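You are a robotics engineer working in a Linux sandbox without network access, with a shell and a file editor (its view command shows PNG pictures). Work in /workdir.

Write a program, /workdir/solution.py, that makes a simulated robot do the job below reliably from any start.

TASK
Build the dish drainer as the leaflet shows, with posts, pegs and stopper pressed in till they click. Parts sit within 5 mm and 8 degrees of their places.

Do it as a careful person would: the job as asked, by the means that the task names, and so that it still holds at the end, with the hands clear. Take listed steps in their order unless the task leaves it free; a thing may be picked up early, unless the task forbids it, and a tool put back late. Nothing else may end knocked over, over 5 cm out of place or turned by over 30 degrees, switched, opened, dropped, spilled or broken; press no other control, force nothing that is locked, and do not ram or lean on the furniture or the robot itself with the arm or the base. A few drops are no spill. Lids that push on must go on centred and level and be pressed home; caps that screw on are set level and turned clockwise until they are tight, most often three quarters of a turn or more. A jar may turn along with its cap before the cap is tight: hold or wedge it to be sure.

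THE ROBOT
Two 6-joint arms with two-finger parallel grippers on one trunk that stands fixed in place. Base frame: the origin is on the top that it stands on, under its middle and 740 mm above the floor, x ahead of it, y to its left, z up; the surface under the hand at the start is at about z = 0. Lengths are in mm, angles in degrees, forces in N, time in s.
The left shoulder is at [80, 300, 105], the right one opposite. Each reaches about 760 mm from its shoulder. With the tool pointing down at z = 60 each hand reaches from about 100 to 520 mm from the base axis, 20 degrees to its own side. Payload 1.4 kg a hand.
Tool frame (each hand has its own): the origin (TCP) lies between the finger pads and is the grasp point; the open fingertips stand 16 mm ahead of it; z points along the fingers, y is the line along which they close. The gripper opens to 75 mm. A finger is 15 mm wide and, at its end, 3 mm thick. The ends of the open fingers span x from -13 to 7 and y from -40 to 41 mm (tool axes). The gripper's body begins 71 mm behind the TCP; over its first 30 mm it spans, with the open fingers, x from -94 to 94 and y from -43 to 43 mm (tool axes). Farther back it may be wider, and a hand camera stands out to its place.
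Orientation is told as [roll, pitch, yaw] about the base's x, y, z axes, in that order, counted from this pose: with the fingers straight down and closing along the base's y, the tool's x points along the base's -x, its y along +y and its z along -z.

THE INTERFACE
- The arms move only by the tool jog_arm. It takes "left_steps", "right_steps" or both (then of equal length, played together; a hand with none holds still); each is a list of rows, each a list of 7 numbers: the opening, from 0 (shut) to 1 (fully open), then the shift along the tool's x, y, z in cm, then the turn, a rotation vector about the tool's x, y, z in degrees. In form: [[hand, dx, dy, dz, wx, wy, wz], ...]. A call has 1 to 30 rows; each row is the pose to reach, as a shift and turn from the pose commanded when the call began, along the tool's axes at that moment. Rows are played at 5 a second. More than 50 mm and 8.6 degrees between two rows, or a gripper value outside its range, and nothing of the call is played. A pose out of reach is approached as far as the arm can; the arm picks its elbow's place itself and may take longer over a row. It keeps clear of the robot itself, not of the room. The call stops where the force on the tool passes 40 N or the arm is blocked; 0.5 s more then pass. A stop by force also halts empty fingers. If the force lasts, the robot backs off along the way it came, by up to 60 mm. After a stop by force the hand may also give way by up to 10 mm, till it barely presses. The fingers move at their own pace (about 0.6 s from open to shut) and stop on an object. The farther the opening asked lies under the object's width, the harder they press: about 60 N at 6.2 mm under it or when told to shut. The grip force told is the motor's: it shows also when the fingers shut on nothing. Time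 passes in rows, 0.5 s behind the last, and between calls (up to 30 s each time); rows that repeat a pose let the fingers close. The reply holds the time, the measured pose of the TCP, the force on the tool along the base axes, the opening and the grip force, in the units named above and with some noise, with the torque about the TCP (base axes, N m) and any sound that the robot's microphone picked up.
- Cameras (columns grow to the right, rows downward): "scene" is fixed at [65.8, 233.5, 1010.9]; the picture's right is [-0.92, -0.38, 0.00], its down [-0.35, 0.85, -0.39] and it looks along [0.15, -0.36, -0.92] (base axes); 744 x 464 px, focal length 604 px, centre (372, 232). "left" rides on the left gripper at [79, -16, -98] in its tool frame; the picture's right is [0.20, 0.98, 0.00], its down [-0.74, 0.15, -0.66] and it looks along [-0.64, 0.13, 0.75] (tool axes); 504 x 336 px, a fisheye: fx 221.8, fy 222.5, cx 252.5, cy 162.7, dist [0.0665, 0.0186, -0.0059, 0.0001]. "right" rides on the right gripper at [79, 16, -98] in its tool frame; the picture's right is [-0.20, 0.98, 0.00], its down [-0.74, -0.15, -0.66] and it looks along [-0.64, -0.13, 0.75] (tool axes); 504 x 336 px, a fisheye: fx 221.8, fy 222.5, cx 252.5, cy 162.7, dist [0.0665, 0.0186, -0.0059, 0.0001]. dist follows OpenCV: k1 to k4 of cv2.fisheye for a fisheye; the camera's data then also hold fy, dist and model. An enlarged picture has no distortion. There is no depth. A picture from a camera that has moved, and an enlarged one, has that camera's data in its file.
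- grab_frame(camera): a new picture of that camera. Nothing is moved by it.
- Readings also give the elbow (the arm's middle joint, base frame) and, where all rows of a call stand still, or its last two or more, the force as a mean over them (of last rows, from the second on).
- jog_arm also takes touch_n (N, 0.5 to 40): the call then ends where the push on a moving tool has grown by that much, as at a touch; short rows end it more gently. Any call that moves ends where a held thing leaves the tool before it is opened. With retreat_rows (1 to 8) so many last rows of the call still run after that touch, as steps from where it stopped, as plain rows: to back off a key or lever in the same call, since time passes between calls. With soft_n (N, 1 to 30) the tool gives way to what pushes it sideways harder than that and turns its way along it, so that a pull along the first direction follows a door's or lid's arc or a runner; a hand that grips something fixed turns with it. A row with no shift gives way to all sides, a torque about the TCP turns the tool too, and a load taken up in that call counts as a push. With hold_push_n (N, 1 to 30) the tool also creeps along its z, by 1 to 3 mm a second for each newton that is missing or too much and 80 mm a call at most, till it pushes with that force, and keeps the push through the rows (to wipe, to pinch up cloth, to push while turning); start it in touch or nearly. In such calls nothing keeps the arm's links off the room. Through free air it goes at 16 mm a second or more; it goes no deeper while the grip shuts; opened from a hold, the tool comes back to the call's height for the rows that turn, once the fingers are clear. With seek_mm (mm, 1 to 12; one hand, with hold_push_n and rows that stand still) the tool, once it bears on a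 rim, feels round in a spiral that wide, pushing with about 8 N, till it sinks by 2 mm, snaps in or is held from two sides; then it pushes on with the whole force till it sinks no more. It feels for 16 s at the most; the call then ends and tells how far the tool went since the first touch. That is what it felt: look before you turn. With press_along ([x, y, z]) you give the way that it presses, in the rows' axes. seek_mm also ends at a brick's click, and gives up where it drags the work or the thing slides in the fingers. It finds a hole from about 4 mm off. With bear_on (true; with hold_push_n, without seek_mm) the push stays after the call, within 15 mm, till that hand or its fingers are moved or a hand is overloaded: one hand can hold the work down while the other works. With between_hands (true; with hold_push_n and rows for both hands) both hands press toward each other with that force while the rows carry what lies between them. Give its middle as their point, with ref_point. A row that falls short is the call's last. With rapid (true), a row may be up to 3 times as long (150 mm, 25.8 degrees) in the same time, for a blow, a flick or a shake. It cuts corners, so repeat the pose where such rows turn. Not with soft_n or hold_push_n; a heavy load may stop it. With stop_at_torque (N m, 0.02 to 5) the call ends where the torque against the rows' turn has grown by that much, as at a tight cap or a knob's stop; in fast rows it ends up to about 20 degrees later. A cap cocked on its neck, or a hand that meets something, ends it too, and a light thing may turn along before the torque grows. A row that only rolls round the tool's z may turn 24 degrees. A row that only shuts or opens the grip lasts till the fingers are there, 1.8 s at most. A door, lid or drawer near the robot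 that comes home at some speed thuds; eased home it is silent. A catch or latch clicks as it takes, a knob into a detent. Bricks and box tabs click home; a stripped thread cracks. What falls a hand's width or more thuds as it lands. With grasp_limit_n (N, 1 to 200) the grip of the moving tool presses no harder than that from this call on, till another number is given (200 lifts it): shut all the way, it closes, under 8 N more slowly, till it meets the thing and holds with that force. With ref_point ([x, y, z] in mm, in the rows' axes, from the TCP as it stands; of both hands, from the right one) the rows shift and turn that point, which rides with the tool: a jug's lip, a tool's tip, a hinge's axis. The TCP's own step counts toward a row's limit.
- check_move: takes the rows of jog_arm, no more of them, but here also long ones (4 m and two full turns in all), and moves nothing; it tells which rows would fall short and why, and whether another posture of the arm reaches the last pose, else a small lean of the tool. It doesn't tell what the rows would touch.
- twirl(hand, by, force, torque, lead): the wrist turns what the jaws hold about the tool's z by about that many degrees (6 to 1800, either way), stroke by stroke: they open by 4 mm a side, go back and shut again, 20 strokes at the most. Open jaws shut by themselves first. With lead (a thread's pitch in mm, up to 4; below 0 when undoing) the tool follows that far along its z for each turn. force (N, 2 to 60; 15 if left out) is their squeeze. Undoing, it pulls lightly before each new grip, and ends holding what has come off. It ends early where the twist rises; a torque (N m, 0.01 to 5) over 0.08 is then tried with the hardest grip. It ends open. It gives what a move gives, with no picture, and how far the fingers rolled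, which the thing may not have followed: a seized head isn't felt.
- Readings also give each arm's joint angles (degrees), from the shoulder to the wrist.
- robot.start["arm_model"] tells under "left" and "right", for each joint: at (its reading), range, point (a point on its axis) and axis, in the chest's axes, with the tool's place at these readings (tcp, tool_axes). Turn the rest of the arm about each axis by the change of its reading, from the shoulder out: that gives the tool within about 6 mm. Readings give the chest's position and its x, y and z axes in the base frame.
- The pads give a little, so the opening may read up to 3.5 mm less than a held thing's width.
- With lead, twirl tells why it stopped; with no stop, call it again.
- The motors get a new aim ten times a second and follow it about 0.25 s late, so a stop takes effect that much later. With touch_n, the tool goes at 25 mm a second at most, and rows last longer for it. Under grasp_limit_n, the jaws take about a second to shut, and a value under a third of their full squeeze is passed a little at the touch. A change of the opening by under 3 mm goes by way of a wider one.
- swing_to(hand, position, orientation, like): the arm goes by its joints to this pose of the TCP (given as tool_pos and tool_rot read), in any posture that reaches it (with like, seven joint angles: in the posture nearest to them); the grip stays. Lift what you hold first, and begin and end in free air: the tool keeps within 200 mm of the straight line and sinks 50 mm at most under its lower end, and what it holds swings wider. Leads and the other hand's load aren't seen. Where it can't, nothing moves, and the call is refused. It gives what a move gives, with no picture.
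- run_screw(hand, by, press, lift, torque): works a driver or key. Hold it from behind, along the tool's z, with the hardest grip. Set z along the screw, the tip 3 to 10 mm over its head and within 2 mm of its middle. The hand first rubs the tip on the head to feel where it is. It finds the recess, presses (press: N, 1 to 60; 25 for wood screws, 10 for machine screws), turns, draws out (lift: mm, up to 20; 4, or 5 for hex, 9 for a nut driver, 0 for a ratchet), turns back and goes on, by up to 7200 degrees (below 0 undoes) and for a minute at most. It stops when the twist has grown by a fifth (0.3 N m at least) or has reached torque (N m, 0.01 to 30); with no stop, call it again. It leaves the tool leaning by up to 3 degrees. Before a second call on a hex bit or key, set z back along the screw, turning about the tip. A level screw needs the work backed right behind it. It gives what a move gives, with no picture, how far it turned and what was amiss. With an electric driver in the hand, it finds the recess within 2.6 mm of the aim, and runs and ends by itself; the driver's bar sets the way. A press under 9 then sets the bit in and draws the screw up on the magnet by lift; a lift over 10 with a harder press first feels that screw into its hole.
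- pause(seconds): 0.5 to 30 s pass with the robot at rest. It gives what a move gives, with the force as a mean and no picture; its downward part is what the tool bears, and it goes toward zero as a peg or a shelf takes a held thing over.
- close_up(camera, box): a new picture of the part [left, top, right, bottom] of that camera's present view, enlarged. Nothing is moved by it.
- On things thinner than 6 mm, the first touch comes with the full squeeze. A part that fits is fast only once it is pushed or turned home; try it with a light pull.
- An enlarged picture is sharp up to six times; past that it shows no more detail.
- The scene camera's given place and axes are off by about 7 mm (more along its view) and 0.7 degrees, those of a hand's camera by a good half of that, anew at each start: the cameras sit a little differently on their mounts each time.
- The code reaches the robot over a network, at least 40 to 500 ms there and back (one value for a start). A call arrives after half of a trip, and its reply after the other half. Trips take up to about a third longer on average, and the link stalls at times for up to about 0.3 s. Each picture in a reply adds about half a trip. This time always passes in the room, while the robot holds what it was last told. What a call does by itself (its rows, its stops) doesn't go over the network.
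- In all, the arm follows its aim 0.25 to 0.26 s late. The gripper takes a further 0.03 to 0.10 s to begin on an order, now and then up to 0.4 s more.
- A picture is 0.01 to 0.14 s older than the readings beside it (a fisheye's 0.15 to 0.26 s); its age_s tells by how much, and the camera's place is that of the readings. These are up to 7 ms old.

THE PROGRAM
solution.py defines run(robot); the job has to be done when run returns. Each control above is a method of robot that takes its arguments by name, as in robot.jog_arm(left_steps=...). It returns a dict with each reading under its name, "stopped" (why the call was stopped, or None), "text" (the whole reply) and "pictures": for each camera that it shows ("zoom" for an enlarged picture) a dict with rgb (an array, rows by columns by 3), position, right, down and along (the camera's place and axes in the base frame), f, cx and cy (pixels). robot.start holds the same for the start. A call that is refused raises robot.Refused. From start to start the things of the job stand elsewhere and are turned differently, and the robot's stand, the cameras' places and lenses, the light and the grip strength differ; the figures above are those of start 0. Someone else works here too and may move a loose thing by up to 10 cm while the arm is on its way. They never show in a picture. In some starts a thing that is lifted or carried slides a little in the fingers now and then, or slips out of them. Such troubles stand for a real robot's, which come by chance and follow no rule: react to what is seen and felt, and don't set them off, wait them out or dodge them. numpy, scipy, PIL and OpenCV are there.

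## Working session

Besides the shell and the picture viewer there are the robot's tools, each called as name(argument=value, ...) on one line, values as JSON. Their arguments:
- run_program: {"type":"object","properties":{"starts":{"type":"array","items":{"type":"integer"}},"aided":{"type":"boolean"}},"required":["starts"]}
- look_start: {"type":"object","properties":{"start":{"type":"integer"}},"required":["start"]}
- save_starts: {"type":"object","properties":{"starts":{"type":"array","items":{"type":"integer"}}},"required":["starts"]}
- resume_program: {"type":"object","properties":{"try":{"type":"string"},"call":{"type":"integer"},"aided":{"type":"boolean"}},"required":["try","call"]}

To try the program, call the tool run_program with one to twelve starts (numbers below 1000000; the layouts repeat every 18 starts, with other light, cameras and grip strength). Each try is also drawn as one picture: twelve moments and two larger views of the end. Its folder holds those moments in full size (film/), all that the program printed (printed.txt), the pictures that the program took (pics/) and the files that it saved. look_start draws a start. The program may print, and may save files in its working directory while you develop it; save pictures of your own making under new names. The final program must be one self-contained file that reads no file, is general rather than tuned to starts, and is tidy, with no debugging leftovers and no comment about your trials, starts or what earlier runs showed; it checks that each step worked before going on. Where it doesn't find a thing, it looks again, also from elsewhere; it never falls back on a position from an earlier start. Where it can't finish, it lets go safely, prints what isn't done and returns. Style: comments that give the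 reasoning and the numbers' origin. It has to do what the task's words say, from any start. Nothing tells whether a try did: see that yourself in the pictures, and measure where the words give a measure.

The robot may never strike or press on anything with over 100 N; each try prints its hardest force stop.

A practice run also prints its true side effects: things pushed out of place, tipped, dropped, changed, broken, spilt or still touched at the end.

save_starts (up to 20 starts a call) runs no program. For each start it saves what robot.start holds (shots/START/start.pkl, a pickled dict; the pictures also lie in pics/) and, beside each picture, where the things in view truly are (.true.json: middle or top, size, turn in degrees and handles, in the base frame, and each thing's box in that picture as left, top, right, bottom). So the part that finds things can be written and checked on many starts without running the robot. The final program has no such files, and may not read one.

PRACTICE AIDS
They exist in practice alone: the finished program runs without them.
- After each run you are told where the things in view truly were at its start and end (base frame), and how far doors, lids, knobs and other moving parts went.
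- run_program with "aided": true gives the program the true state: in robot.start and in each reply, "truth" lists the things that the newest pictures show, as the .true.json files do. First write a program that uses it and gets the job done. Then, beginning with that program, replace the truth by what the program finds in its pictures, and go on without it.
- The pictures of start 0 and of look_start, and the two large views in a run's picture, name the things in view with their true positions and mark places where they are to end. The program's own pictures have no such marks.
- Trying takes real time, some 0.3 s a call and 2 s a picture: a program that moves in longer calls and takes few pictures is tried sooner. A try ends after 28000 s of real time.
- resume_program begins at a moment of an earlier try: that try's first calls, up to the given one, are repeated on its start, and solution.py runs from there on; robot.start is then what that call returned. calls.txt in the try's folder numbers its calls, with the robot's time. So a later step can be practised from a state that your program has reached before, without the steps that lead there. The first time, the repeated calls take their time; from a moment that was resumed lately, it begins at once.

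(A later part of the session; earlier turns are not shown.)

```bash
cd /workdir; cat src/f_find.py
```

```text
# ---------------------------------------------------------------- finding things
# A picture is laid flat onto the table, where a thing's footprint is sought by its colour. Each
# such guess then has to pass a fit of the thing's edges.

CELL = 3.0
GRID = np.stack(np.meshgrid(np.arange(-150, 750, CELL), np.arange(-900, 650, CELL), indexing='ij'), -1)
ON_TABLE = spread((40, 40, 0.2), (0.1, 0.1, 20))
ANYHOW = spread((40, 40, 10), (10, 10, 20))
TUMBLED = spread((7, 7, 8), (9, 9, 8))
CLOSE = 400.0  # from this near, a picture tells how a part lies
LEAST_SHARE = {'leaflet': 0.5, 'rack': 0.45, 'holder': 0.42, 'long rail': 0.75, 'short rail': 0.75}


def from_above(shot, image, z):
    """The image laid onto the level z; 0 where that level isn't seen, or only at a flat angle."""
    points = np.dstack([GRID, np.full(GRID.shape[:2], float(z))])
    steep = unit(points - shot.pose()[:3, 3])[..., 2] < -0.3
    return look_up(image.astype(np.float32), shot.pixels(points)) * (shot.shows(points) & steep)


def unexplained(world, shot, colour=None):
    """The pixels that neither the robot nor a known thing (of that colour, if one is given) accounts for."""
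    mask = shot.blocked.astype(np.uint8)
    back = inv(shot.pose())
    robot = Shape('black', [apply(T, block(h[0] + r, h[1] + r, -h[2] - r, h[2] + r))
                            for T, h, r in FEET['left'] + FEET['right'] + MAST[1:]] + [turned((52, 0), (52, 40))])
    shapes = [(t.shape, t.pose()) for t in world.known() if colour is None or t.shape.colour in (colour, 'paper')]
    shapes += [(SHAPES['jar'], flat(x, y)) for x, y, _ in world.jars]
    for shape, T in shapes + [(robot, np.eye(4))]:
        for _, _, uv in silhouettes(shot.view, shape, back @ T):
            cv2.fillPoly(mask, [uv], 1, shift=4)
            cv2.polylines(mask, [uv], True, 1, 3, shift=4)
    return mask == 0


def colour_from_above(world, shot, colour, z, free):
    top = from_above(shot, shot.view.colour(colour) * free, z) * (GRID[..., 1] < world.left_edge())
    if colour == 'white':  # the table may shine as brightly, so only brighter than its surroundings counts
        light = from_above(shot, shot.view.img.min(-1), z)
        around = cv2.medianBlur(np.clip(light * 100, 0, 255).astype(np.uint8), 27) / 100
        top *= soft(light / np.maximum(around, 0.4), 1.05, 1.3)
    return top.astype(np.float32)


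def footprints(top, shape, rest=np.eye(4), most=3, span=180):
    """Poses at which the shape, resting so and seen from above, fills with the score in `top` and its border doesn't."""
    corners = [apply(rest, piece)[:, :2] for piece in shape.pieces]
    reach = int(max(np.linalg.norm(c, axis=1).max() for c in corners)) + 14
    plan = np.zeros((2 * reach + 1, 2 * reach + 1), np.uint8)  # 1 mm a pixel
    for c in corners:
        cv2.fillPoly(plan, [cv2.convexHull(np.round(c + reach).astype(np.int32))], 1)
    outside = cv2.distanceTransform(1 - plan, cv2.DIST_L2, 3) - cv2.distanceTransform(plan, cv2.DIST_L2, 3)
    n = int(reach / CELL)
    cells = np.stack(np.meshgrid(*[np.arange(-n, n + 1) * CELL] * 2, indexing='ij'), -1)
    best, best_yaw = np.zeros(top.shape, np.float32), np.zeros(top.shape)
    # From one turn to the next, the far ends move by a third of the shape's thickness.
    for yaw in np.arange(0, span, np.clip(math.degrees(-0.65 * outside.min() / reach), 2, 6)):
        out = look_up(outside, cells @ rz(yaw)[:2, :2] + reach)
        inner, border = soft(out, 1, -2), soft(out, 1, 4) * soft(out, 12, 9)
        score = cv2.filter2D(top, -1, (inner / inner.sum() - 0.6 * border / border.sum()).astype(np.float32),
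                             borderType=cv2.BORDER_CONSTANT)
        best_yaw[score > best] = yaw
        best = np.maximum(best, score)
    found, box = [], np.abs(np.vstack(corners)).max(0) + [0, 9]
    while len(found) < most and best.max() > 0.25:
        at = np.unravel_index(best.argmax(), best.shape)
        found.append(flat(*GRID[at], best_yaw[at]))
        best[(np.abs((GRID - GRID[at]) @ found[-1][:2, :2]) < box).all(-1)] = 0
    return found


def patches(shot, score, z, least, most):
    """Middles, on the level z, of the patches whose area as seen (mm²) lies between the bounds."""
    count, _, stats, middles = cv2.connectedComponentsWithStats((score > 0.5).astype(np.uint8))
    found = []
    for k in 1 + np.argsort(-stats[1:, cv2.CC_STAT_AREA])[:60]:
        p = shot.on_level(middles[k], z)
        area = stats[k, cv2.CC_STAT_AREA] * (np.linalg.norm(p - shot.pose()[:3, 3]) / shot.view.f[0]) ** 2
        if least < area < most and -130 < p[0] < 720 and -900 < p[1] < 650:
            found.append(p)
    return found


def standing_poses(world, shot, kind, free):
    """Where this picture suggests a thing of that kind, standing on the table as it was laid out."""
    view, shape = shot.view, SHAPES[kind]
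    if kind == 'leaflet':  # it stands behind the tray
        return [flat(world.tray.pose()[0, 3] + 135, world.tray.pose()[1, 3] + y) for y in (-120, -40, 40, 120)]
    if kind == 'cup':
        return [flat(p[0], p[1], yaw) for p in patches(shot, view.colour('pink') * free, 45, 900, 16000)[:2]
                for yaw in range(0, 180, 30)]
    if kind == 'stopper':
        return [flat(p[0], p[1]) for p in patches(shot, view.colour('black') * free, 22, 170, 1000)
                if (world.wall or -900) + 5 < p[1] < world.left_edge()][:8]
    if kind in RAILS:
        return footprints(colour_from_above(world, shot, 'white', RAIL, free), shape)
    if kind == 'rack':  # the hoops cut the wood into stripes
        top = cv2.morphologyEx(colour_from_above(world, shot, 'wood', 25, free), cv2.MORPH_CLOSE, np.ones((7, 7), np.uint8))
        return [T @ flat(x, 0) for T in footprints(top, shape, most=1) for x in (0, -30, 30)]
    if kind in ('tray', 'holder'):
        colours, z = (['teal'], 12) if kind == 'tray' else (['wood', 'yellow', 'purple'], 21)
        top = sum(colour_from_above(world, shot, colour, z, free) for colour in colours)
        return [T @ flat(0, 0, turn) for T in footprints(top, shape, most=2) for turn in (0, 180)]
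    return []


def fallen_poses(world, shot, kind, free):
    """Where this picture suggests a part of that kind that has toppled."""
    found = []
    for rest in FALLEN.get(kind, []):
        height = apply(rest, np.vstack(SHAPES[kind].pieces))[:, 2].max()
        top = colour_from_above(world, shot, SHAPES[kind].colour, 0.6 * height, free)
        found += [T @ flat(0, 0, turn) @ rest for T in footprints(top, SHAPES[kind], rest, 2, 360) for turn in (0, 180)]
    return found


def whole(world, shot, thing, T):
    """Whether enough of the thing is in sight at pose T to tell it from look-alikes."""
    if thing.kind in RAILS and T[2, 2] > 0.7:  # rails differ only in length: both holes must show, and white all between
        hole = TIPS[thing.kind][0, 0]
        points = apply(T, [[(x, 0, RAIL) for x in (-hole, *np.linspace(10 - hole, hole - 10, 40), hole)]])
        light = look_up(shot.view.img.min(-1), shot.pixels(points))[0]
        dips = sorted([light[0] / light[2], light[-1] / light[-3]])  # a far hole is blurred and paler
        return bool(shot.shows(points).all() and dips[0] < 0.8 and dips[1] < 0.9
                    and (np.abs(np.diff(np.log(light[1:-1] + 0.05))) < 0.15).all())
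    for part in world.standing_in(thing):  # a row of like parts also fits when it is off by one
        S = inv(shot.pose()) @ T @ part.relative()
        fit = refine(shot.view, Body(part.shape), S, S, spread(0.6, 1.5), (), shot.blocked, (2, 2))
        if fit.share < 0.2 and thing is not world.tray:
            return False
    corners = np.vstack(thing.shape.pieces)
    return shot.shows(apply(T, corners)).mean() > {'leaflet': 0.2, 'tray': 0.45}.get(thing.kind, 0.7)


def search_holes(world, shot, part):
    """A part that was dropped may have fallen into a hole or onto its pins."""
    doubt = IN_HOLE[part.kind] + spread((0, 0, 1.2), 0)  # a plug that hasn't clicked sits higher
    for board, seat in world.free_places(part):
        there = board.pose() @ seat
        if np.linalg.norm((there - part.last)[:2, 3]) < 50 and gap(there, shot.pose())[0] < CLOSE:
            part.put(board, seat, doubt)
            fit = world.match(shot, part)
            log('  try hole', part.kind, there[:3, 3], round(fit.share, 2), fit.count)  # dbg
            if fit.share > 0.62 and fit.count >= 15:
                world.accept(shot, part, fit)
                part.home = board is world.tray and part.kind not in PLUGGED
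                return True
            part.parent, part.local = None, None
    return False


def search(world, shot, thing):
    """Looks for a thing whose place isn't known. A likely one that isn't in plain view is noted as a hint."""
    kind, astray, along, best = thing.kind, thing.astray, world.standing_in(thing), None
    if astray and search_holes(world, shot, thing):
        return True
    free = unexplained(world, shot, thing.shape.colour if astray else None)
    flat_doubt = spread((30, 50, 3), (0.7, 1, 2)) if kind == 'leaflet' else spread((7, 7, 4), (0.7, 0.7, 6))
    poses = standing_poses(world, shot, kind, free) + (fallen_poses(world, shot, kind, free) if astray else [])
    tries = [(T, flat_doubt, ON_TABLE, 1.0) for T in poses]
    if astray:  # it may also be where it was, or rest on other things; on the table is likelier
        eye = shot.pose()[:3, 3]
        lifted = [pose((eye - T[:3, 3]) * 14 / eye[2]) @ T for T in poses]
        tries += [(T, TUMBLED, ANYHOW, 0.8) for T in [thing.last] + lifted]
    for T, doubt, cov, favour in tries:
        thing.put(None, T, 0 * cov)
        fit = world.match(shot, thing, along=along, cov=level(doubt, T))
        there = shot.pose() @ fit.T
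        taken = any(t is not thing and t.known and gap(t.pose(), there)[0] < 15 for t in world.all(kind))
        likely = fit.share > LEAST_SHARE.get(kind, 0.6) and fit.count >= 9 and not taken
        good = likely and whole(world, shot, thing, there) and not (astray and np.linalg.norm(fit.T[:3, 3]) > CLOSE)
        merit = favour * fit.count * fit.share ** 2
        if kind in RAILS and T[2, 2] < 0.7:  # on its side it has more edges to match, but no holes to prove it
            merit *= 0.4
        if fit.share > 0.4: log('  try', kind, T[:3, 3], T[:3, 2], '->', there[:3, 3], there[:3, 2], round(yaw_of(there)), round(fit.share, 2), fit.count, favour, good)  # dbg
        if likely and not good and merit > thing.hint[0]:
            thing.hint = merit, apply(there, np.vstack(thing.shape.pieces)).mean(0)
        if good and (best is None or merit > best[0]):
            if cov is ON_TABLE:  # it stays flat on the table, whatever the camera's error makes of it
                turn = yaw_of(there @ inv(T))
                there = flat(*there[:2, 3], turn, T[2, 3]) @ pose(R=T[:3, :3])
            best = merit, fit, there, cov
            if fit.share > 0.85 and not astray and kind not in ('cup', 'leaflet'):
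                break
    thing.local = None
    if best is not None:
        _, fit, there, cov = best
        thing.put(None, there, level(cov, there))
        if kind != 'leaflet':  # only an obstacle, and not measured well enough to correct a camera
            world.accept(shot, thing, fit)
    return thing.known


def find_jars(world, shot):
    """The neighbouring kit's jars, by their blue lids (50 across, 110 up)."""
    for p in patches(shot, shot.view.colour('blue') * ~shot.blocked, 105, 1300, 6000):
        if p[0] < 600 and unit(p - shot.pose()[:3, 3])[2] < -0.5:
            world.jars = [jar for jar in world.jars if np.linalg.norm(jar - p) > 50] + [p]


def find_wall(world, shot):
    """The table ends at a wall on the right, along x. The wall is yellower than the table."""
    img = shot.view.img
    seen = from_above(shot, unexplained(world, shot) & (np.ptp(img, axis=-1) < 0.25 * img.max(-1)), 0) > 0.99
    warmth = from_above(shot, (img[..., 1] - img[..., 2]) / (img[..., 1] + 0.05), 0)
    rows = (GRID[:, 0, 0] > -60) & (GRID[:, 0, 0] < 600)
    both = (seen[:, :-6] & seen[:, 6:])[rows]
    step = (np.clip(warmth[:, :-6] - warmth[:, 6:], -0.05, 0.05)[rows] * both).sum(0) / (both.sum(0) + 30)
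    y = GRID[0, 3:-3, 1]
    step[y > BASES['right'][1] - 110] = 0
    log('  wall', y[step.argmax()], step.max().round(3), both.sum(0)[step.argmax()])  # dbg
    if step.max() > 0.012:
        top = (np.abs(y - y[step.argmax()]) < 20) & (step > 0.7 * step.max())
        world.wall = float(y[top].mean())
```

```bash
cd /workdir; cat src/g_plan.py
```

```text
# ---------------------------------------------------------------- planning

FAR = 40.0    # gaps wider than this don't matter
HOVER = 14.0  # a part arrives this far above its hole
# A rail is let go a little above its seat, since the fingertips reach almost to its underside.
EARLY = {'long rail': 1.0, 'short rail': 4.5}


def solid_gaps(balls, solids):
    gaps = np.full(len(balls), FAR)
    for T, half, r in solids:
        d = np.abs((balls[:, :3] - T[:3, 3]) @ T[:3, :3]) - half
        gaps = np.minimum(gaps, np.linalg.norm(np.maximum(d, 0), axis=1) + np.minimum(d.max(1), 0) - r - balls[:, 3])
    return gaps


def placed(kind, T):
    return [(T @ S, half, r) for S, half, r in SOLIDS[kind]]


class Room:
    """All that one arm has to keep clear of, as groups of solids."""

    def __init__(self, world, arm, but=(), other_arm=True):
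        self.arm = arm
        things = [t for t in world.known() if t not in but and t.parent is not arm]
        other = world.other(arm)
        groups = [placed(t.kind, t.pose()) for t in things]
        groups += [MAST, FEET[other.name]]
        if other_arm:
            groups.append([slab(b[:3], [b[3] + 15] * 3, b[3] + 15) for b in other.bulk(other.true_angles(), False)])
        else:  # wherever it is sent, its upper arm stands about here
            groups.append([rod(other.base + [0, 0, 100], other.base + [0, 0, 400], 125)])
        if world.jars:  # the jars, and beyond them the rest of that kit with its leaflet
            edge = min(jar[1] for jar in world.jars)
            groups += [placed('jar', flat(x, y)) for x, y, _ in world.jars]
            groups.append([slab((420, edge + 330, 0), (280, 300, 140)), slab((640, edge + 300, 0), (110, 300, 270))])
        if not world.leaflet.known:  # its foot is nowhere nearer than 480
            groups += [placed('leaflet', flat(480, y)) for y in (-400, 0, 400)]
        groups.append([slab((0, (world.wall or -440) - 94, 0), (2000, 100, 2000))])
        groups.append([slab((780, 0, 0), (100, 2000, 2000))])  # the back wall, nowhere nearer than 680
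        self.groups = groups
        self.bounds = []
        for solids in groups:
            reach = np.array([[T[:3, 3] + s * (np.abs(T[:3, :3]) @ half + r) for s in (-1, 1)] for T, half, r in solids])
            self.bounds.append((reach[:, 0].min(0) - FAR, reach[:, 1].max(0) + FAR))

    def gaps(self, q, opening, load=None):
        """For each posture: the gap to each group, to the arm's own foot and upper arm, and to the table."""
        hand, limbs = self.arm.balls(q, opening)
        frames = links(self.arm.base, q)
        if load is not None:
            hand = np.concatenate([hand, carried(frames[6], load)], 1)
        balls = np.concatenate([hand, limbs], 1).reshape(-1, 4)
        low, high = (balls[:, :3] - balls[:, 3:]).T, (balls[:, :3] + balls[:, 3:]).T
        columns = []
        for solids, (lo, hi) in zip(self.groups, self.bounds):
            near = np.flatnonzero((low[2] < hi[2]) & (high[0] > lo[0]) & (low[0] < hi[0]) & (high[1] > lo[1]) & (low[1] < hi[1]))
            gaps = np.full(len(balls), FAR)
            if len(near):
                gaps[near] = solid_gaps(balls[near], solids)
            columns.append(gaps.reshape(len(q), -1).min(1))
        columns.append(solid_gaps(hand.reshape(-1, 4), FEET[self.arm.name]).reshape(len(q), -1).min(1))
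        up = (hand[..., :3] - frames[1][:, None, :3, 3]) @ frames[1][:, :3, :3]
        up[..., 2] -= np.clip(up[..., 2], 0, UPPER)
        columns.append((np.linalg.norm(up, axis=-1) - hand[..., 3] - 42).min(1))
        columns.append((hand[..., 2] - hand[..., 3]).min(1) + 1.5)  # fingertips may graze the table
        return np.minimum(np.stack(columns, 1), FAR)

    def leeway(self, q):
        return leeway(q - self.arm.belief.x[self.arm.own[:6]])

    def route(self, start, goal, opening, load=None):
        """Joint angles from start to goal with the gap at each; straight if that is free, else over via points."""
        ends = np.array([start, goal])
        end_gaps = self.gaps(ends, opening, load).min(1)
        if end_gaps[1] < -2:
            log('  route blocked', np.round(self.gaps(ends, opening, load)[1]))  # dbg
            return None
        end_points = links(self.arm.base, ends)[6][:, :3, 3]

        def leg(a, b, step):
            q = np.linspace(a, b, int(sweep(self.arm.base, a, b) / step) + 2)
            gaps = self.gaps(q, opening, load).min(1)
            away = np.linalg.norm(links(self.arm.base, q)[6][:, None, :3, 3] - end_points, axis=-1)
            # Near an end that is itself tight, it is enough for the gap to grow.
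            return q, gaps, (gaps - np.minimum((end_gaps + 0.12 * away).min(1) - 1.5, 22)).min()

        rng = np.random.default_rng(0)
        tries = [[]]
        for k in range(400):  # raising the shoulder or the elbow lifts the hand
            size = math.radians(3 + k / 8)
            lifts = [-size * rng.uniform([0, -0.3, -0.5, 0, 0, 0], [0, 1.3, 1.3, 0, 0, 0])
                     + size * rng.normal(size=6) * [0.2, 0, 0, 0.4, 0.3, 0.5] * (k % 2) for _ in range(2)]
            shares = rng.uniform(0, 0.3, 2) * (k % 3 == 0)
            vias = [start + shares[0] * (goal - start) + lifts[0], goal + shares[1] * (start - goal) + lifts[1]]
            tries.append([np.clip(v, JOINT_LOW + 0.1, JOINT_HIGH - 0.1) for v in vias])
        best = None
        for vias in tries:
            stops = [start, *vias, goal]
            worst = 0.0
            for a, b in zip(stops, stops[1:]):
                worst = min(worst, leg(a, b, 14)[2])
                if best and worst <= best[0]:
                    break
            else:
                best = worst, stops
            if best[0] >= 0:
                break
        legs = [leg(a, b, 5)[:2] for a, b in zip(best[1], best[1][1:])]
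        least = min(gaps.min() for _, gaps in legs)
        log('  route', len(legs), round(best[0], 1), round(least, 1), end_gaps)  # dbg
        return legs if least > min(end_gaps.min() - 1.5, 6) else None


def sweep(base, a, b):
    """About how far, in mm, the hand's parts travel from posture a to b."""
    T = links(base, np.linspace(a, b, 4))[6]
    shift = np.linalg.norm(np.diff(T[:, :3, 3], axis=0), axis=1).sum()
    return max(shift, 160 * np.abs(b - a).max())


class Grasp:
    """The tool's pose in the part's frame, the part's width there, and how much less it is liked."""

    def __init__(self, kind, G, width, cost, spare=6.0):
        self.kind, self.G, self.width, self.cost = kind, G, width, cost
        self.opening = min(width + 2 * spare, 75.0)

    def moved(self, G):
        return Grasp(self.kind, G, self.width, self.cost, (self.opening - self.width) / 2)

    @cached_property
    def back(self):
        """How far back along its axis the open hand is clear of the part by more than it may be off."""
        balls = finger_balls(self.opening)
        balls = np.vstack([balls, balls * [1, 0, 1, 1]])
        return next((d for d in range(30, 90, 6)
                     if solid_gaps(carried(self.G @ pose((0, 0, -d)), balls), SOLIDS[self.kind]).min() > 10), 90)

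    @cached_property
    def balls(self):
        """The hand, open and shut, in the part's frame. Its big parts get a margin."""
        palm = palm_balls(self.opening, 0) + [0, 0, 0, 10]
        return carried(self.G, np.vstack([finger_balls(self.opening), finger_balls(self.width), palm]))


def rail_grasps(kind, step, leans, width, height, turn):
    """Across a rail that is that wide and high as it lies, with the fingertips 3 mm short of the table."""
    hole, found = TIPS[kind][0, 0], []
    for x in np.arange(-hole + 24, hole - 23, step):
        for lean in leans:
            z = 3 + 16 * math.cos(math.radians(lean)) + 6 * abs(math.sin(math.radians(lean))) - height / 2
            # Near the middle, an error in the hand's turn counts least; the camera sees 80 mm to its side.
            cost = (lean / 30) ** 2 + (x / 75) ** 2 + 0.7 * soft(x + hole, 70, 100) + abs(turn) / 30
            found.append(Grasp(kind, pose((x, 0, RAIL / 2), rx(turn)) @ tool_pose((0, 0, z), 0, lean), width, cost, 4.0))
    return found


def upright_grasps(kind):
    found = []
    if kind in PLUGGED:
        for height, width in {'post': [(44, 16)], 'peg': [(50, 15.7), (68, 15), (86, 14.5)], 'stopper': [(35, 14.4)]}[kind]:
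            found += [Grasp(kind, tool_pose((0, 0, height), 0, lean), width, ((lean - 12) / 18) ** 2)
                      for lean in (-20, -10, 0, 10, 20, 28, 35, 42, 50)]
    elif kind == 'hoop':  # across the top bar, about which the hand may also roll
        for y, z, rolls in ((0, 74, (0, 15, -15, 30, -30, 42, -42)), (-30, 69, (0,)), (30, 69, (0,))):
            found += [Grasp(kind, pose((0, y, z), ry(roll)) @ tool_pose((0, 0, 0), 90, lean), 10,
                            ((lean - 5) / 25) ** 2 + (roll / 25) ** 2 + abs(y) / 30, 4.5)
                      for roll in rolls for lean in (-30, -15, 0, 10, 20, 30, 40)]
    elif kind == 'cup':  # round the whole cup, or pinching one wall
        for yaw, half in ((0, 27), (90, 23)):
            for lean in (-30, -15, 0, 12, 24, 35, 45):
                cost = ((lean - 8) / 25) ** 2
                found.append(Grasp(kind, tool_pose((0, 0, 74), yaw, lean), 2 * half, cost))
                found += [Grasp(kind, flat(0, 0, yaw) @ tool_pose((0, s * (half - 1.5), 79), 0, lean), 2.5, cost + 1.5, 7)
                          for s in (1, -1)]
    else:
        found = rail_grasps(kind, 14, (-30, -15, 0, 12, 24, 35, 45), 18, RAIL, 0)
    return found


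def lying_grasps(kind):
    """Grasps for a part that has toppled. The other hand then has to take it over."""
    if kind in RAILS:
        return [g for turn in (90, -90) for g in rail_grasps(kind, 39, (-25, 0, 25), RAIL, 18, turn)]
    # Where on the part, the hand's heading, the width there, and how high that spot lies above the table.
    spots = {'stopper': [((0, 0, 4), 0, 10, 11), ((0, 0, 30), 0, 14.4, 7.5)],
             'post': [((0, 0, z), 0, width, 8) for z, width in ((5, 10), (24, 16), (43, 16), (72, 8.2))],
             'peg': [((0, 0, z), 0, width, 7.5) for z, width in ((24, 16.7), (55, 15.5), (88, 14.4))],
             'hoop': [((0, y, z), 0, 10, 5.5) for y in (LEG, -LEG) for z in (25, 45)],
             'cup': [((0, 0, z), yaw, width, 20) for z in (18, 50) for yaw, width in ((0, 51), (90, 43))]}[kind]
    found = []
    for at, yaw, width, height in spots:
        for slant in (-30, -15, 0, 15, 30):
            reach = min((height - 1 - 6 * abs(math.sin(math.radians(slant)))) / math.cos(math.radians(slant)), 16)
            found += [Grasp(kind, tool_pose(at, yaw, side * (90 + slant)) @ pose((0, 0, reach - 16)), width,
                            3 + (slant / 25) ** 2, 5) for side in (1, -1)]
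    if kind == 'hoop':
        found += [Grasp(kind, pose((0, 0, 75.5), ry(roll)) @ tool_pose((0, 0, 12.5), 90, lean), 10, 3.5, 5)
                  for roll in (90, -90) for lean in (-15, 0, 15)]
    if kind == 'cup':  # upside down
        found += [Grasp(kind, tool_pose((0, 0, 8), yaw, 180 + slant), width, 3 + (slant / 25) ** 2)
                  for yaw, width in ((0, 50), (90, 42)) for slant in (-30, -15, 0, 15, 30)]
    return found


@cache
def grasps(kind):
    return upright_grasps(kind) + lying_grasps(kind)


def spins(kind, step=15):
    """The turns after which a part looks the same."""
    return np.array([flat(0, 0, a) for a in range(0, 360, step if kind in PLUGGED else 180)])


def crowding(gaps, least):
    """A cost for gaps under 10 mm. The last column is the table, which fingertips may come close to."""
    eased = gaps + np.eye(gaps.shape[1])[-1] * 7
    return np.where(gaps.min(1) < least, np.inf, 6 * (np.maximum(1 - eased / 10, 0) ** 2).sum(1))


def rate(world, arm, part, T, options, lift, ease=0.0):
    """For each grasp: the cost of handling the part at pose T, and the best of its spins.

    With `ease`, gaps (mm) and joint leeway (degrees) may be that much less than a plan asks for.
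    """
    turns = spins(part.kind)
    room = Room(world, arm, [part], other_arm=False)
    costs = np.full((len(options), len(turns)), np.inf)
    own = placed(part.kind, T)
    for k, grasp in enumerate(options):
        at, balls = T @ turns @ grasp.G, carried(T @ turns, grasp.balls[grasp.balls[:, 3] < 12])
        ok = np.flatnonzero((at[:, 2, 2] < -0.55) & ((balls[..., 2] - balls[..., 3]).min(1) > -1 - ease))
        if not len(ok):
            continue
        steps = [at @ pose((0, 0, -share * grasp.back)) for share in (0, 0.5, 1)] + [raised(at, lift / 2), raised(at, lift)]
        q = angles(arm.base, np.array(steps))
        room_left = room.leeway(q).min(0)
        ok = ok[room_left[ok] > 4 - ease]
        if not len(ok):
            continue
        cost = 3 * soft(room_left[ok], 18, 4) ** 2 + ((q[0, ok, 4:] / [0.8, 1.6]) ** 2).sum(1)
        keep = np.argsort(cost)[:12]
        ok, cost = ok[keep], cost[keep]
        empty = q[:3, ok].reshape(-1, 6)
        itself = solid_gaps(arm.balls(empty, grasp.opening)[0].reshape(-1, 4), own).reshape(3, len(ok), -1).min((0, 2))
        gaps = np.vstack([room.gaps(empty, grasp.opening), room.gaps(q[3:, ok].reshape(-1, 6), grasp.width)])
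        cost += crowding(gaps.reshape(5, len(ok), -1).min(0), 0.5 - ease)
        costs[k, ok] = np.where(itself > 1 - ease, cost, np.inf)
    return costs.min(1), turns[costs.argmin(1)]


def lift_of(part):
    """How far a part has to rise to be clear of its hole, or of what it rests on."""
    return 12 + (DEPTH[part.kind] if part.parent or part.astray else 10)


def rate_putting(world, arm, part, seat, options, ease=0.0):
    early = EARLY.get(part.kind, 0.0)
    return rate(world, arm, part, raised(world.tray.pose() @ seat, early), options, DEPTH[part.kind] + HOVER - early, ease)


def ball_gap(A, B):
    return (cdist(A[:, :3], B[:, :3]) - A[:, 3:] - B[:, 3]).min()


def sharing(first, second):
    """For each spin of the second grasp: the cost of having both hands on the part."""
    gaps = np.array([ball_gap(first.balls, B) for B in carried(spins(first.kind, 45), second.balls)])
    return np.where(gaps > 1, 10 + 8 * soft(gaps, 14, 0) ** 2, np.inf)


@cache
def sharing_table(kind):
    options = grasps(kind)
    table = np.full((len(options),) * 2, np.inf)
    for i, j in zip(*np.triu_indices(len(options), 1)):
        table[i, j] = table[j, i] = sharing(options[i], options[j]).min()
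    return table


def onward(world, arm, part, seat, handovers, ease):
    """For each grasp in this arm: the cost of getting the part into its seat with up to so many handovers."""
    options = grasps(part.kind)
    costs = rate_putting(world, arm, part, seat, options, ease)[0]
    if handovers:
        later = onward(world, world.other(arm), part, seat, handovers - 1, ease)
        costs = np.minimum(costs, (sharing_table(part.kind) + later).min(1))
    return costs + [grasp.cost for grasp in options]


class Plan:
    """One arm takes a part; `spin` turns the part's frame to the grasp's. In a handover, the giver has a posture too."""

    def __init__(self, cost, part, arm, grasp, spin, giving=None):
        self.cost, self.part, self.arm, self.grasp, self.spin, self.giving = cost, part, arm, grasp, spin, giving
        self.back = grasp.back if giving is None else grasp.back + 25


def plan_picking(world, part, seat, handovers, ease, tried):
    """The cheapest way over both arms and all grasps to pick up a part for that seat, or None.

    `tried` counts how often each arm and grasp has been planned for that seat; repeats cost more.
    """
    best, options = None, grasps(part.kind)
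    for arm in world.arms.values():
        total, turns = rate(world, arm, part, part.pose(), options, lift_of(part), ease)
        if np.isfinite(total).any():
            total += onward(world, arm, part, seat, handovers, ease) + [1.5 * tried.count((arm, g)) for g in options]
            k = int(total.argmin())
            if np.isfinite(total[k]) and (best is None or total[k] < best.cost):
                best = Plan(float(total[k]), part, arm, options[k], turns[k])
    return best


def meeting_place(world, giver, held, grasp, spin):
    """A plan for the other arm to take the giver's part with that grasp, somewhere in the air; or None."""
    taker, part, n = world.other(giver), giver.held, 6000
    rng = np.random.default_rng(0)
    T = np.tile(np.eye(4), (n, 1, 1))
    T[:, :3, :3], T[:, :3, 3] = Rotation.random(n, rng).as_matrix(), rng.uniform((220, -120, 150), (380, 120, 300), (n, 3))
    back = pose((0, 0, -grasp.back - 25))
    moves = [(arm, angles(arm.base, np.array([T @ G, T @ G @ back])), Room(world, arm, [part], False))
             for arm, G in ((giver, held.G), (taker, spin @ grasp.G))]
    room_left = np.min([room.leeway(q).min(0) for _, q, room in moves], 0)
    # Low and near the robot, a part that falls does least harm.
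    cost = 3 * soft(room_left, 45, 8) ** 2 + T[:, 2, 3] / 150 + T[:, 0, 3] / 150
    for k in np.argsort(np.where(room_left > 8, cost, np.inf))[:min(80, (room_left > 8).sum())]:
        giving, (taking, waiting) = moves[0][1][0, k], moves[1][1][:, k]
        if (all(room.gaps(q[:, k], 60, arm.load()).min() > 25 for arm, q, room in moves)
                and ball_gap(np.vstack(taker.balls(waiting, grasp.opening)), giver.bulk(giving, False)) > 19
                and ball_gap(taker.balls(taking, grasp.opening)[1], giver.bulk(giving)) > 25
                and ball_gap(giver.balls(giving, held.opening)[1], taker.bulk(taking)) > 25):
            return Plan(float(cost[k]), part, taker, grasp, spin, giving)
    return None


def plan_handover(world, giver, held, seat):
    """How the other arm takes over the giver's part so that it gets nearer to its seat, or None."""
    part = giver.held
    options, turns = grasps(part.kind), spins(part.kind, 45)
    shared = np.array([sharing(held, grasp) for grasp in options])
    for ease in (0.0, 3.0):
        total = shared + onward(world, world.other(giver), part, seat, 1, ease)[:, None]
        for k in np.argsort(total, axis=None)[:min(30, np.isfinite(total).sum())]:
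            plan = meeting_place(world, giver, held, options[k // len(turns)], turns[k % len(turns)])
            if plan:
                return plan
    return None


def plan_unloading(world, arm):
    """A tool pose that brings the held part down to just above an empty piece of the table, or None."""
    spots = GRID[::12, ::12].reshape(-1, 2)
    spots = spots[(spots[:, 0] > 110) & (spots[:, 1] < world.left_edge() - 70) & (np.linalg.norm(spots - arm.base[:2], axis=1) < 480)]
    balls, room, best = np.vstack([arm.load(), finger_balls(arm.opening)]), Room(world, arm, other_arm=False), (3, None)
    for lean in (0, 20):
        for turn in (0, 45, -45, 90, -90):
            T = np.array([tool_pose((*p, 0), math.degrees(math.atan2(*(p - arm.base[:2])[::-1])) + turn, lean) for p in spots])
            down = carried(T, balls)
            T[:, 2, 3] = 2.5 - (down[..., 2] - down[..., 3]).min(1)
            q = angles(arm.base, np.array([T, raised(T, 50)]))
            ok = np.flatnonzero(room.leeway(q).min(0) > 8)
            if len(ok):
                gaps = room.gaps(q[:, ok].reshape(-1, 6), arm.opening + 14, arm.load())[:, :-1].reshape(2, len(ok), -1).min((0, 2))
                merit = gaps - np.abs(spots[ok] - (280, 0)).sum(1) / 100 - (lean + abs(turn)) / 30
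                best = max(best, (merit.max(), T[ok[merit.argmax()]]), key=lambda option: option[0])
    return best[1]


def vantage(world, arm, point, seed, distance, unlike=None):
    """A posture from which the hand's camera has the point in plain view, with its cost; or None.

    It looks past the other arm if that one is at work, and from another side than a camera at `unlike`.
    """
    rng, n = np.random.default_rng(seed), 5000
    other = world.other(arm)
    slant, far = np.radians(rng.uniform(0, 65 if other.held else 50, n)), distance * rng.uniform(0.75, 1.3, n)
    looks = Rotation.from_euler('ZYZ', np.c_[rng.uniform(0, 2 * np.pi, n), np.pi - slant,
                                             rng.uniform(0, 2 * np.pi, n)]).as_matrix()
    C = np.tile(np.eye(4), (n, 1, 1))
    C[:, :3, 3] = point - looks[:, :, 2] * far[:, None]
    C[:, :3, :3] = looks @ rx(-19)  # the clear part of the picture lies 19 degrees above its middle
    T = C @ inv(arm.camera.local)
    q = angles(arm.base, T)
    room = Room(world, arm, other_arm=bool(other.held))
    cost = ((slant / 0.45) ** 2 + ((far / distance - 1) / 0.25) ** 2 + ((q[:, 4:] / [0.7, 2.0]) ** 2).sum(1)
            + 0.4 * np.abs(q - arm.q).max(1) + 4 * soft(-arm.side * T[:, 1, 3], 0, 150) + rng.uniform(0, 0.5, n))
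    if unlike is not None:
        cost += 8 * soft(looks[:, :, 2] @ unit(point - unlike), 0.6, 0.95)
    # At 150 mm the fingers pass over all that may stand unseen on the table.
    ok = np.flatnonzero((room.leeway(q) > 6) & (T[:, 2, 3] > 150) & (T[:, 0, 3] < 480))
    if other.held:
        balls = np.vstack(other.balls(other.true_angles(), other.opening))
        along = np.maximum((point - balls[:, :3]) @ looks[ok, :, 2].T, 0)
        aside = np.sqrt(np.maximum(((point - balls[:, :3]) ** 2).sum(1)[:, None] - along ** 2, 0))
        ok = ok[(aside - balls[:, 3:] > 6 + 0.08 * along).all(0)]
    ok = ok[np.argsort(cost[ok])[:150]]
    if len(ok):
        ok = ok[room.gaps(q[ok], 75).min(1) > 35]
    return (float(cost[ok[0]]), q[ok[0]]) if len(ok) else None


def arm_gap(a, qa, b, qb):
    """The least gap between arm a in each of its postures and arm b in any of its own."""
    return np.array([ball_gap(A, b.bulk(qb).reshape(-1, 4)) for A in a.bulk(qa)])


def parking(world, arm, heading=None, other=None, postures=None):
    """A high, drawn-in posture near that heading which leaves the other arm room for its postures."""
    q = np.radians([[h, shoulder, elbow, 92, 0, 0] for h in range(-90, 91, 10) for shoulder, elbow in ((-24, 106), (-10, 90))])
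    want = 0.5 * (arm.q[0] + 0.3 * arm.side) if heading is None else math.radians(heading)
    gaps = Room(world, arm, other_arm=False).gaps(q, 75, arm.load()).min(1)
    cost = np.abs(q[:, 0] - want) + 10 * soft(gaps, 35, 0) ** 2
    if other:
        cost += 10 * soft(arm_gap(arm, q, other, postures), 120, 0) ** 2
    return q[cost.argmin()]
```

```bash
cd /workdir; cat src/h_hand.py src/i_look.py
```

```text
# ---------------------------------------------------------------- moving a hand

class Trouble(Exception):
    """A step didn't work; the text says why."""


class Hand:
    """Drives one arm to true poses, making up for its errors and for the friction in its joints."""

    RUN_UP = np.radians([0.5, 0.35, 0.5, 0.8, 0.9, 1.2])  # more than each joint's friction and play

    def __init__(self, robot, world, name):
        self.robot, self.world, self.name, self.arm = robot, world, name, world.arms[name]
        self.command = self.arm.read   # rows count from the commanded pose, so it is kept track of
        self.grip, self.grasp = 75.0, None
        # A joint comes to rest short of its command by bias + way * band; both are learnt on the way.
        self.way, self.bias = np.zeros(6), np.zeros(6)
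        self.band = np.radians([0.12, 0.2, 0.25, 0.4, 0.38, 0.6])
        self.reply, self.clicks = robot.start, 0

    def call(self, control, **args):
        try:
            self.reply = getattr(self.robot, control)(**args)
        except self.robot.Refused as why:
            raise Trouble(str(why)) from why
        self.world.absorb(self.reply)
        self.clicks += 'snap' in self.reply['text'] or 'click' in self.reply['text']
        return self.reply

    def force(self):
        return np.array(self.reply[self.name + '_ft_force'])

    def play(self, poses, **options):
        """Plays commanded poses as rows; returns why the robot stopped, or None."""
        for k in range(0, len(poses), 30):
            steps = [inv(self.command) @ T for T in poses[k:k + 30]]
            rows = [[self.grip / 75, *(D[:3, 3] / 10), *np.degrees(rotvec(D))] for D in steps]
            reply = self.call('jog_arm', **{self.name + '_steps': np.array(rows).tolist()}, **options)
            stopped = reply['stopped'] or ('out of reach' if 'out of reach' in reply['text'] else None)
            self.command = poses[k + len(steps) - 1]
            if stopped and not options:
                log('  STOP', brief(reply['text']))  # dbg
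                self.anchor()
            self.check_load()
            if stopped:
                return stopped
        return None

    def check_load(self):
        """Shut fingers that have lost their part close all the way."""
        part = self.arm.held
        if part and self.grip == 0 and self.arm.opening < self.grasp.width / 4:
            self.arm.held = None
            part.lose()
            raise Trouble('the %s slipped out of the fingers' % part.kind)

    def anchor(self):
        """After a push or a stop the commanded pose is unknown; a swing on the spot sets it anew."""
        T = self.arm.read
        try:
            self.call('swing_to', hand=self.name, position=T[:3, 3].tolist(),
                      orientation=Rotation.from_matrix(T[:3, :3] @ DOWN).as_euler('xyz', degrees=True).tolist(),
                      like=list(self.reply[self.name + '_joint angles']))
        except Trouble:  # refused; after a stop the command is the reading anyway
            log('  swing refused')  # dbg
            pass
        self.command = T

    def follow(self, path, rest=4):
        """Goes through true postures, one a row, and comes to rest at the last."""
        arm, poses, goals = self.arm, [], []
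        last, moved = arm.true_angles(), np.zeros(6, bool)
        for q in path:
            going = np.abs(q - last) > math.radians(0.03)
            self.way, last, moved = np.where(going, np.sign(q - last), self.way), np.where(going, q, last), moved | going
            goals.append(arm.reading_for(q, self.way))
            aim = goals[-1] + self.bias + self.way * self.band
            T = links(arm.base, aim)[6]
            before = poses[-1] if poses else self.command
            shift, turn = gap(before, T)
            n = int(max(shift / 45, turn / 8)) + 1  # a row may be 50 mm and 8.6 degrees
            poses += [blend(before, T, (k + 1) / n) for k in range(n)]
        if len(goals) > 2:
            arm.pass_through(goals[len(goals) // 2])
            arm.pass_through(goals[-1] - self.way * math.radians(0.3) * moved)
        stopped = self.play(poses + poses[-1:] * rest)
        if stopped:
            raise Trouble(stopped)
        lag = goals[-1] - arm.q
        if rest >= 4: log('   lag', np.degrees(lag), self.way * moved, 'band', np.degrees(self.band), 'bias', np.degrees(self.bias), self.force())  # dbg
        if rest >= 4 and np.abs(lag).max() > math.radians(2.5):  # friction makes for 1 degree at the most
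            raise Trouble('something holds the %s arm back' % self.name)
        if rest >= 4 and np.linalg.norm(self.force()) < 5:  # in touch, the lag tells nothing about friction
            surprise = np.clip(lag, -0.01, 0.01) * moved
            self.bias += 0.35 * surprise
            self.band = np.clip(self.band + 0.2 * self.way * surprise, 0.0005, 0.025)

    def straight(self, A, B, step):
        """True postures along the straight line from A to B, both included."""
        shift, turn = gap(A, B)
        n = int(max(shift, 3 * turn) / step) + 1
        path = angles(self.arm.base, np.array([blend(A, B, k / n) for k in range(n + 1)]))
        if leeway(self.arm.reading_for(path[1:])).min() < -3:
            raise Trouble('out of reach')
        return path

    def line(self, T, step=10.0, rest=4):
        self.follow(self.straight(self.arm.pose(), T, step)[1:], rest)

    def approach(self, A, B, step=8.0):
        """Goes to A and on to B. Friction holds a joint short of its aim, so each gets a run-up from a known side."""
        path = self.straight(A, B, min(step, 0.6 * gap(A, B)[0]))
        travel = path[-1] - path[0]
        way = np.where(travel < -0.25 * self.RUN_UP, -1, 1)
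        path[:2] -= np.outer([1, 0.5], way * np.maximum(self.RUN_UP - way * travel, 0))
        self.follow([*self.straight(self.arm.pose(), A, 12)[1:-1], path[0], *path])

    def rise(self, height):
        """Lifts the hand to that height by the shoulder, which works from any posture."""
        q, T = self.arm.true_angles(), self.arm.pose()
        turn = (height - T[2, 3]) / np.linalg.norm((T[:3, 3] - self.arm.base)[:2])
        if turn > 0:
            self.follow(np.linspace(q, q - np.eye(6)[1] * turn, int((height - T[2, 3]) / 15) + 2)[1:], rest=0)

    def withdraw(self):
        """Gets up and away from wherever a step has failed."""
        arm = self.arm
        self.anchor()
        try:
            self.fingers(0.0 if arm.held else max(self.grip, min(arm.opening + 10, 75)))
            if arm.held or arm.pose()[2, 3] < 140:
                self.line(raised(arm.pose(), 35) if arm.held else arm.pose() @ pose((0, 0, -35)), rest=0)
        except Trouble:  # the part is gone, or the arm is at a limit; the shoulder can still lift it
            pass
        self.rise(230 if arm.held else 190)

    def travel(self, goal, rest=4):
        """Moves to the true posture `goal` round all that is in the way, more slowly where it is tight."""
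        arm = self.arm
        legs = Room(self.world, arm).route(arm.true_angles(), goal, max(self.grip, arm.opening), arm.load())
        if legs is None:
            raise Trouble('no free way for the %s arm' % self.name)
        path = []
        for q, gaps in legs:
            T = links(arm.base, q)[6]
            pace = np.clip(0.9 * np.array([gaps[max(k - 6, 0):k + 8].min() for k in range(len(q))]), 10, 36)
            rows = [max(d / v, a / 7, 60 * np.abs(b).max() / 8)
                    for (d, a), v, b in zip(map(gap, T, T[1:]), pace, np.diff(q, axis=0))]
            clock = np.r_[0, np.cumsum(rows)]
            ticks = np.linspace(0, clock[-1], int(clock[-1]) + 2)[1:]
            path += list(np.stack([np.interp(ticks, clock, q[:, j]) for j in range(6)], 1))
            path += path[-1:] * (2 if gaps[-1] < FAR else 0)  # the arm trails its command and would cut the corner
        self.follow(path, rest)

    def downward(self):
        """The true way down, in the axes of the rows."""
        arm = self.arm
        lower = arm.reading_for(angles(arm.base, raised(arm.pose(), -12)), arm.way)
        return unit(self.command[:3, :3].T @ (links(arm.base, lower)[6] - arm.read)[:3, 3])

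    def sink(self, depth):
        """Goes straight down and leaves the sideways aim alone, so that no joint has to turn back."""
        down = self.downward()
        poses = [self.command @ pose(d * down) for d in np.linspace(0, depth, int(abs(depth) / 4) + 2)[1:]]
        stopped = self.play(poses + poses[-1:] * 3)
        if stopped:
            raise Trouble(stopped)

    def push(self, force, rows, **options):
        """Presses straight down with that force."""
        self.play([self.command] * rows, hold_push_n=force, press_along=self.downward().tolist(), **options)

    def fingers(self, opening):
        self.grip = opening
        self.play([self.command] * 2)

    def let_go(self):
        self.arm.held = None
        self.fingers(self.grasp.opening)


# ---------------------------------------------------------------- looking

NUDGED = spread((1.5, 1.5, 0.1), (0.05, 0.05, 0.5))  # how far a thing shifts as it is worked on
STRAYED = spread((7, 7, 2), (0.5, 0.5, 4))           # how far round its place a picture is searched
GRIPPED = spread((0.9, 0.4, 1.1), (2.0, 0.6, 0.6))   # a part in the fingers, in the tool's axes
SLID = spread((4, 1, 5), (3, 8, 2))                  # the same, if it has slid


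def in_hand(cov, part):
    """A covariance along the tool's axes, for the part that the tool holds."""
    return moved_to(cov, inv(part.relative()))


class Lookout:
    """Takes pictures, moves the hands' cameras to good views, and keeps the belief up to date."""

    def __init__(self, robot):
        self.robot, self.world = robot, World(robot.start)
        self.hands = {name: Hand(robot, self.world, name) for name in BASES}
        self.views = 0  # seeds the choice of views, so that a second look comes from elsewhere

    def other(self, hand):
        return next(h for h in self.hands.values() if h is not hand)

    def go(self, hand, q):
        """Travels to a posture. The other arm steps out of the way, unless it holds something."""
        arm, other = hand.arm, self.other(hand)
        way = np.linspace(arm.true_angles(), q, 5)
        if not other.arm.held and arm_gap(other.arm, other.arm.true_angles()[None], arm, way)[0] < 70:
            other.travel(parking(self.world, other.arm, None, arm, way), rest=0)
        hand.travel(q)

    def look(self, camera):
        pic = self.robot.grab_frame(camera=camera)['pictures'][camera]
        arm = self.world.arms.get(camera)
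        if arm:  # the arm may have crept on since its last reading
            arm.absorb(View.placed(pic) @ inv(arm.camera.local))
        shot = Shot(self.world, camera, pic)
        keep(self, shot, pic)  # dbg
        return shot

    def zoom(self, shot, point, size):
        """A close-up of a picture just taken, which shows `size` mm round that point."""
        half = max(size * shot.view.f[0] / np.linalg.norm(point - shot.pose()[:3, 3]), 35)
        middle = np.clip(shot.pixels(point), half, [shot.view.w - half, shot.view.h - half])
        box = [int(v) for v in np.r_[middle - half, middle + half]]
        pic = self.robot.close_up(camera=shot.name, box=box)['pictures']['zoom']
        close = Shot(self.world, shot.name, pic, shot)
        keep(self, close, pic)  # dbg
        return close

    def view(self, point, distance=380.0, hands=None, unlike=None):
        """A picture of that point from whichever free hand gets the better view; None if neither gets there."""
        self.views += 1
        options = [(vantage(self.world, hand.arm, point, self.views, distance, unlike), hand)
                   for hand in hands or self.hands.values() if not hand.arm.held]
        for _, q, hand in sorted([(*found, hand) for found, hand in options if found], key=lambda option: option[0]):
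            try:
                self.go(hand, q)
                return self.look(hand.name)
            except Trouble:
                log(' view failed', sys.exc_info()[1])  # dbg
                continue
        return None

    def observe(self, shot, thing, wider=None, along=(), least=0.45):
        """Corrects the belief by the thing's edges; `wider` is how far it may have strayed meanwhile."""
        world = self.world
        fit = world.match(shot, thing, along=along)
        if wider is not None and (fit.share < 0.75 or thing.kind in RAILS):
            other = world.match(shot, thing, wider, along)
            # A rail that has shifted lengthwise still matches in all but its ends.
            needed = 0.05 if thing.kind in RAILS else 0.12
            if other.share > max(fit.share + needed, least) and other.count > fit.count + 3:
                log('  WIDER', thing.kind, round(fit.share, 2), fit.count)  # dbg
                thing.loosen(wider)
                fit = other
        before = inv(shot.pose()) @ thing.pose()  # dbg
        if fit.shows(least):
            world.accept(shot, thing, fit)
        log('  see', shot.name, thing.kind, round(fit.share, 2), fit.count, twist(before, fit.T) * [1, 1, 1, 57, 57, 57], thing.pose()[:3, 3], fit.shows(least))  # dbg
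        return fit

    def observe_loose(self, shot, thing, least=0.45):
        """The same for a thing on the table, with what stands in it."""
        wider = level(TUMBLED if thing.astray else STRAYED, thing.pose())
        return self.observe(shot, thing, wider, self.world.standing_in(thing), least)

    def in_sight(self, shot, thing):
        corners = np.vstack(thing.shape.pieces)
        return shot.shows(apply(thing.pose(), np.vstack([corners, (corners + corners.mean(0)) / 2]))).mean()

    def landmarks(self, shot, least):
        """The things on the table of which the picture should show that share."""
        return [t for t in self.world.loose() if t.known and t is not self.world.leaflet and self.in_sight(shot, t) > least]

    def correct(self, shot):
        """Corrects the camera's arm, and the things, by all that is in sight."""
        for thing in self.landmarks(shot, 0.4):
            self.observe(shot, thing, along=self.world.standing_in(thing), least=0.5)

    def review(self, shot, but=(), reach=2000.0):
        """Notices which of the things within reach of the camera have been moved."""
        for thing in self.landmarks(shot, 0.6):
            if thing not in but and gap(thing.pose(), shot.pose())[0] < reach:
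                fit = self.world.match(shot, thing, along=self.world.standing_in(thing))
                if fit.share < 0.6: log('  review', shot.name, thing.kind, round(fit.share, 2), fit.total)  # dbg
                if fit.share < 0.45 and self.observe_loose(shot, thing, 0.6).denies():
                    log('  LOST', thing.kind)  # dbg
                    thing.lose()

    def missing(self):
        return [t for t in self.world.loose() if not t.known]

    def take_stock(self, shot):
        """Corrects the known things by this picture, and looks for the others in it."""
        world, failed = self.world, set()
        self.correct(shot)
        find_jars(world, shot)
        for thing in self.missing():
            # The leaflet is found by the tray, and its pictures could pass for the smaller parts.
            needs = {'leaflet': world.tray, 'stopper': world.leaflet, 'short rail': world.leaflet}.get(thing.kind)
            if needs not in self.missing() and thing.kind not in failed and not search(world, shot, thing):
                failed.add(thing.kind)
        show(self, shot)  # dbg

    def overview(self, scene=None):
        """A scene picture of the whole table: the arms step aside twice."""
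        for headings in ((40, 70), (-10, -50)):
            for hand, heading in zip(self.hands.values(), headings):
                hand.travel(parking(self.world, hand.arm, heading), rest=0)
            shot = self.look('scene')
            scene = shot.fill_from(scene) if scene else shot
        return scene

    def least_seen(self, sought, doubt):
        """The middle of the piece of table where the sought thing most likely is, given what was seen of each."""
        world, x, y = self.world, GRID[..., 0], GRID[..., 1]
        free = (x > -40) & (x < 560) & (y > (world.wall or -700) + 10) & (y < min([jar[1] for jar in world.jars] + [380]))
        likely = 0.02 + (sought.last is not None and np.exp(-((GRID - sought.last[:2, 3]) ** 2).sum(-1) / 150 ** 2))
        things = [] if sought.astray else world.known()  # a dropped part may lie on other things
        solids = FEET['left'] + FEET['right'] + MAST + [s for t in things for s in placed(t.kind, t.pose())]
        free[free] = solid_gaps(np.c_[GRID[free], np.full(free.sum(), 10.0), np.zeros(free.sum())], solids) > 5
        blurred = cv2.GaussianBlur(doubt * free * likely, (0, 0), 40 / CELL)
        return np.r_[GRID[np.unravel_index((blurred * free).argmax(), x.shape)], 10]

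    def look_round(self, scene):
        """Takes stock in a scene picture, then looks from above at hints, or where least was seen, till nothing is missing."""
        world, doubt, shot = self.world, np.ones(GRID.shape[:2]), scene
        for turn in range(20):
            if shot:
                strays = [t for t in self.missing() if t.astray]
                self.take_stock(shot)
                close = 1.0 if shot is scene else np.linalg.norm(GRID - shot.pose()[:2, 3], axis=-1) < 330
                doubt *= 1 - (0.6 if strays else 0.9) * close * from_above(shot, unexplained(world, shot), 10)
                for part in strays:
                    if part.known and part.parent is None:
                        self.confirm(part, shot.pose()[:3, 3])
            if turn == 8 and world.leaflet in self.missing():  # it is then kept clear of wherever it could be
                world.things.remove(world.leaflet)
            if not self.missing():
                return
            sought = max(self.missing(), key=lambda t: t.hint[0])
            if sought.hint[1] is not None and turn % 3 != 2:
                at, sought.hint = sought.hint[1], (0.0, None)
            else:
                at = self.least_seen(sought, doubt)
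            log(' look at', at, [t.kind for t in self.missing()])  # dbg
            doubt *= 1 - 0.6 * (np.linalg.norm(GRID - at[:2], axis=-1) < 70)
            shot = self.view(at, 280.0 if sought.astray else 380.0)
        lost = self.missing()
        world.things = [t for t in world.things if t not in lost or t is world.tray]
        raise Trouble('not found: ' + ', '.join(t.kind for t in lost))

    def confirm(self, part, first):
        """A second view, from another side than `first`, tells how high a stray part lies."""
        shot = self.view(apply(part.pose(), np.vstack(part.shape.pieces)).mean(0), 280.0, unlike=first)
        if shot:
            if self.observe_loose(shot, part).denies():
                part.lose()
            show(self, shot)  # dbg

    def survey(self):
        world = self.world
        for name in BASES:
            world.calibrate(Shot(world, name, self.robot.start['pictures'][name]))
        scene = Shot(world, 'scene', self.robot.start['pictures']['scene'])
        find_wall(world, scene)
        for hand in self.hands.values():  # up, before anything is known of what stands round the hands
            hand.rise(190)
        scene = self.overview(scene)
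        find_wall(world, scene)
        self.look_round(scene)
        # Each arm's errors are learnt from a safe height before it goes down.
        for name, thing in (('left', world.holder), ('right', world.tray)):
            shot = self.view(thing.pose()[:3, 3] - [30, 0, 0], hands=[self.hands[name]])
            if shot:
                self.take_stock(shot)
```

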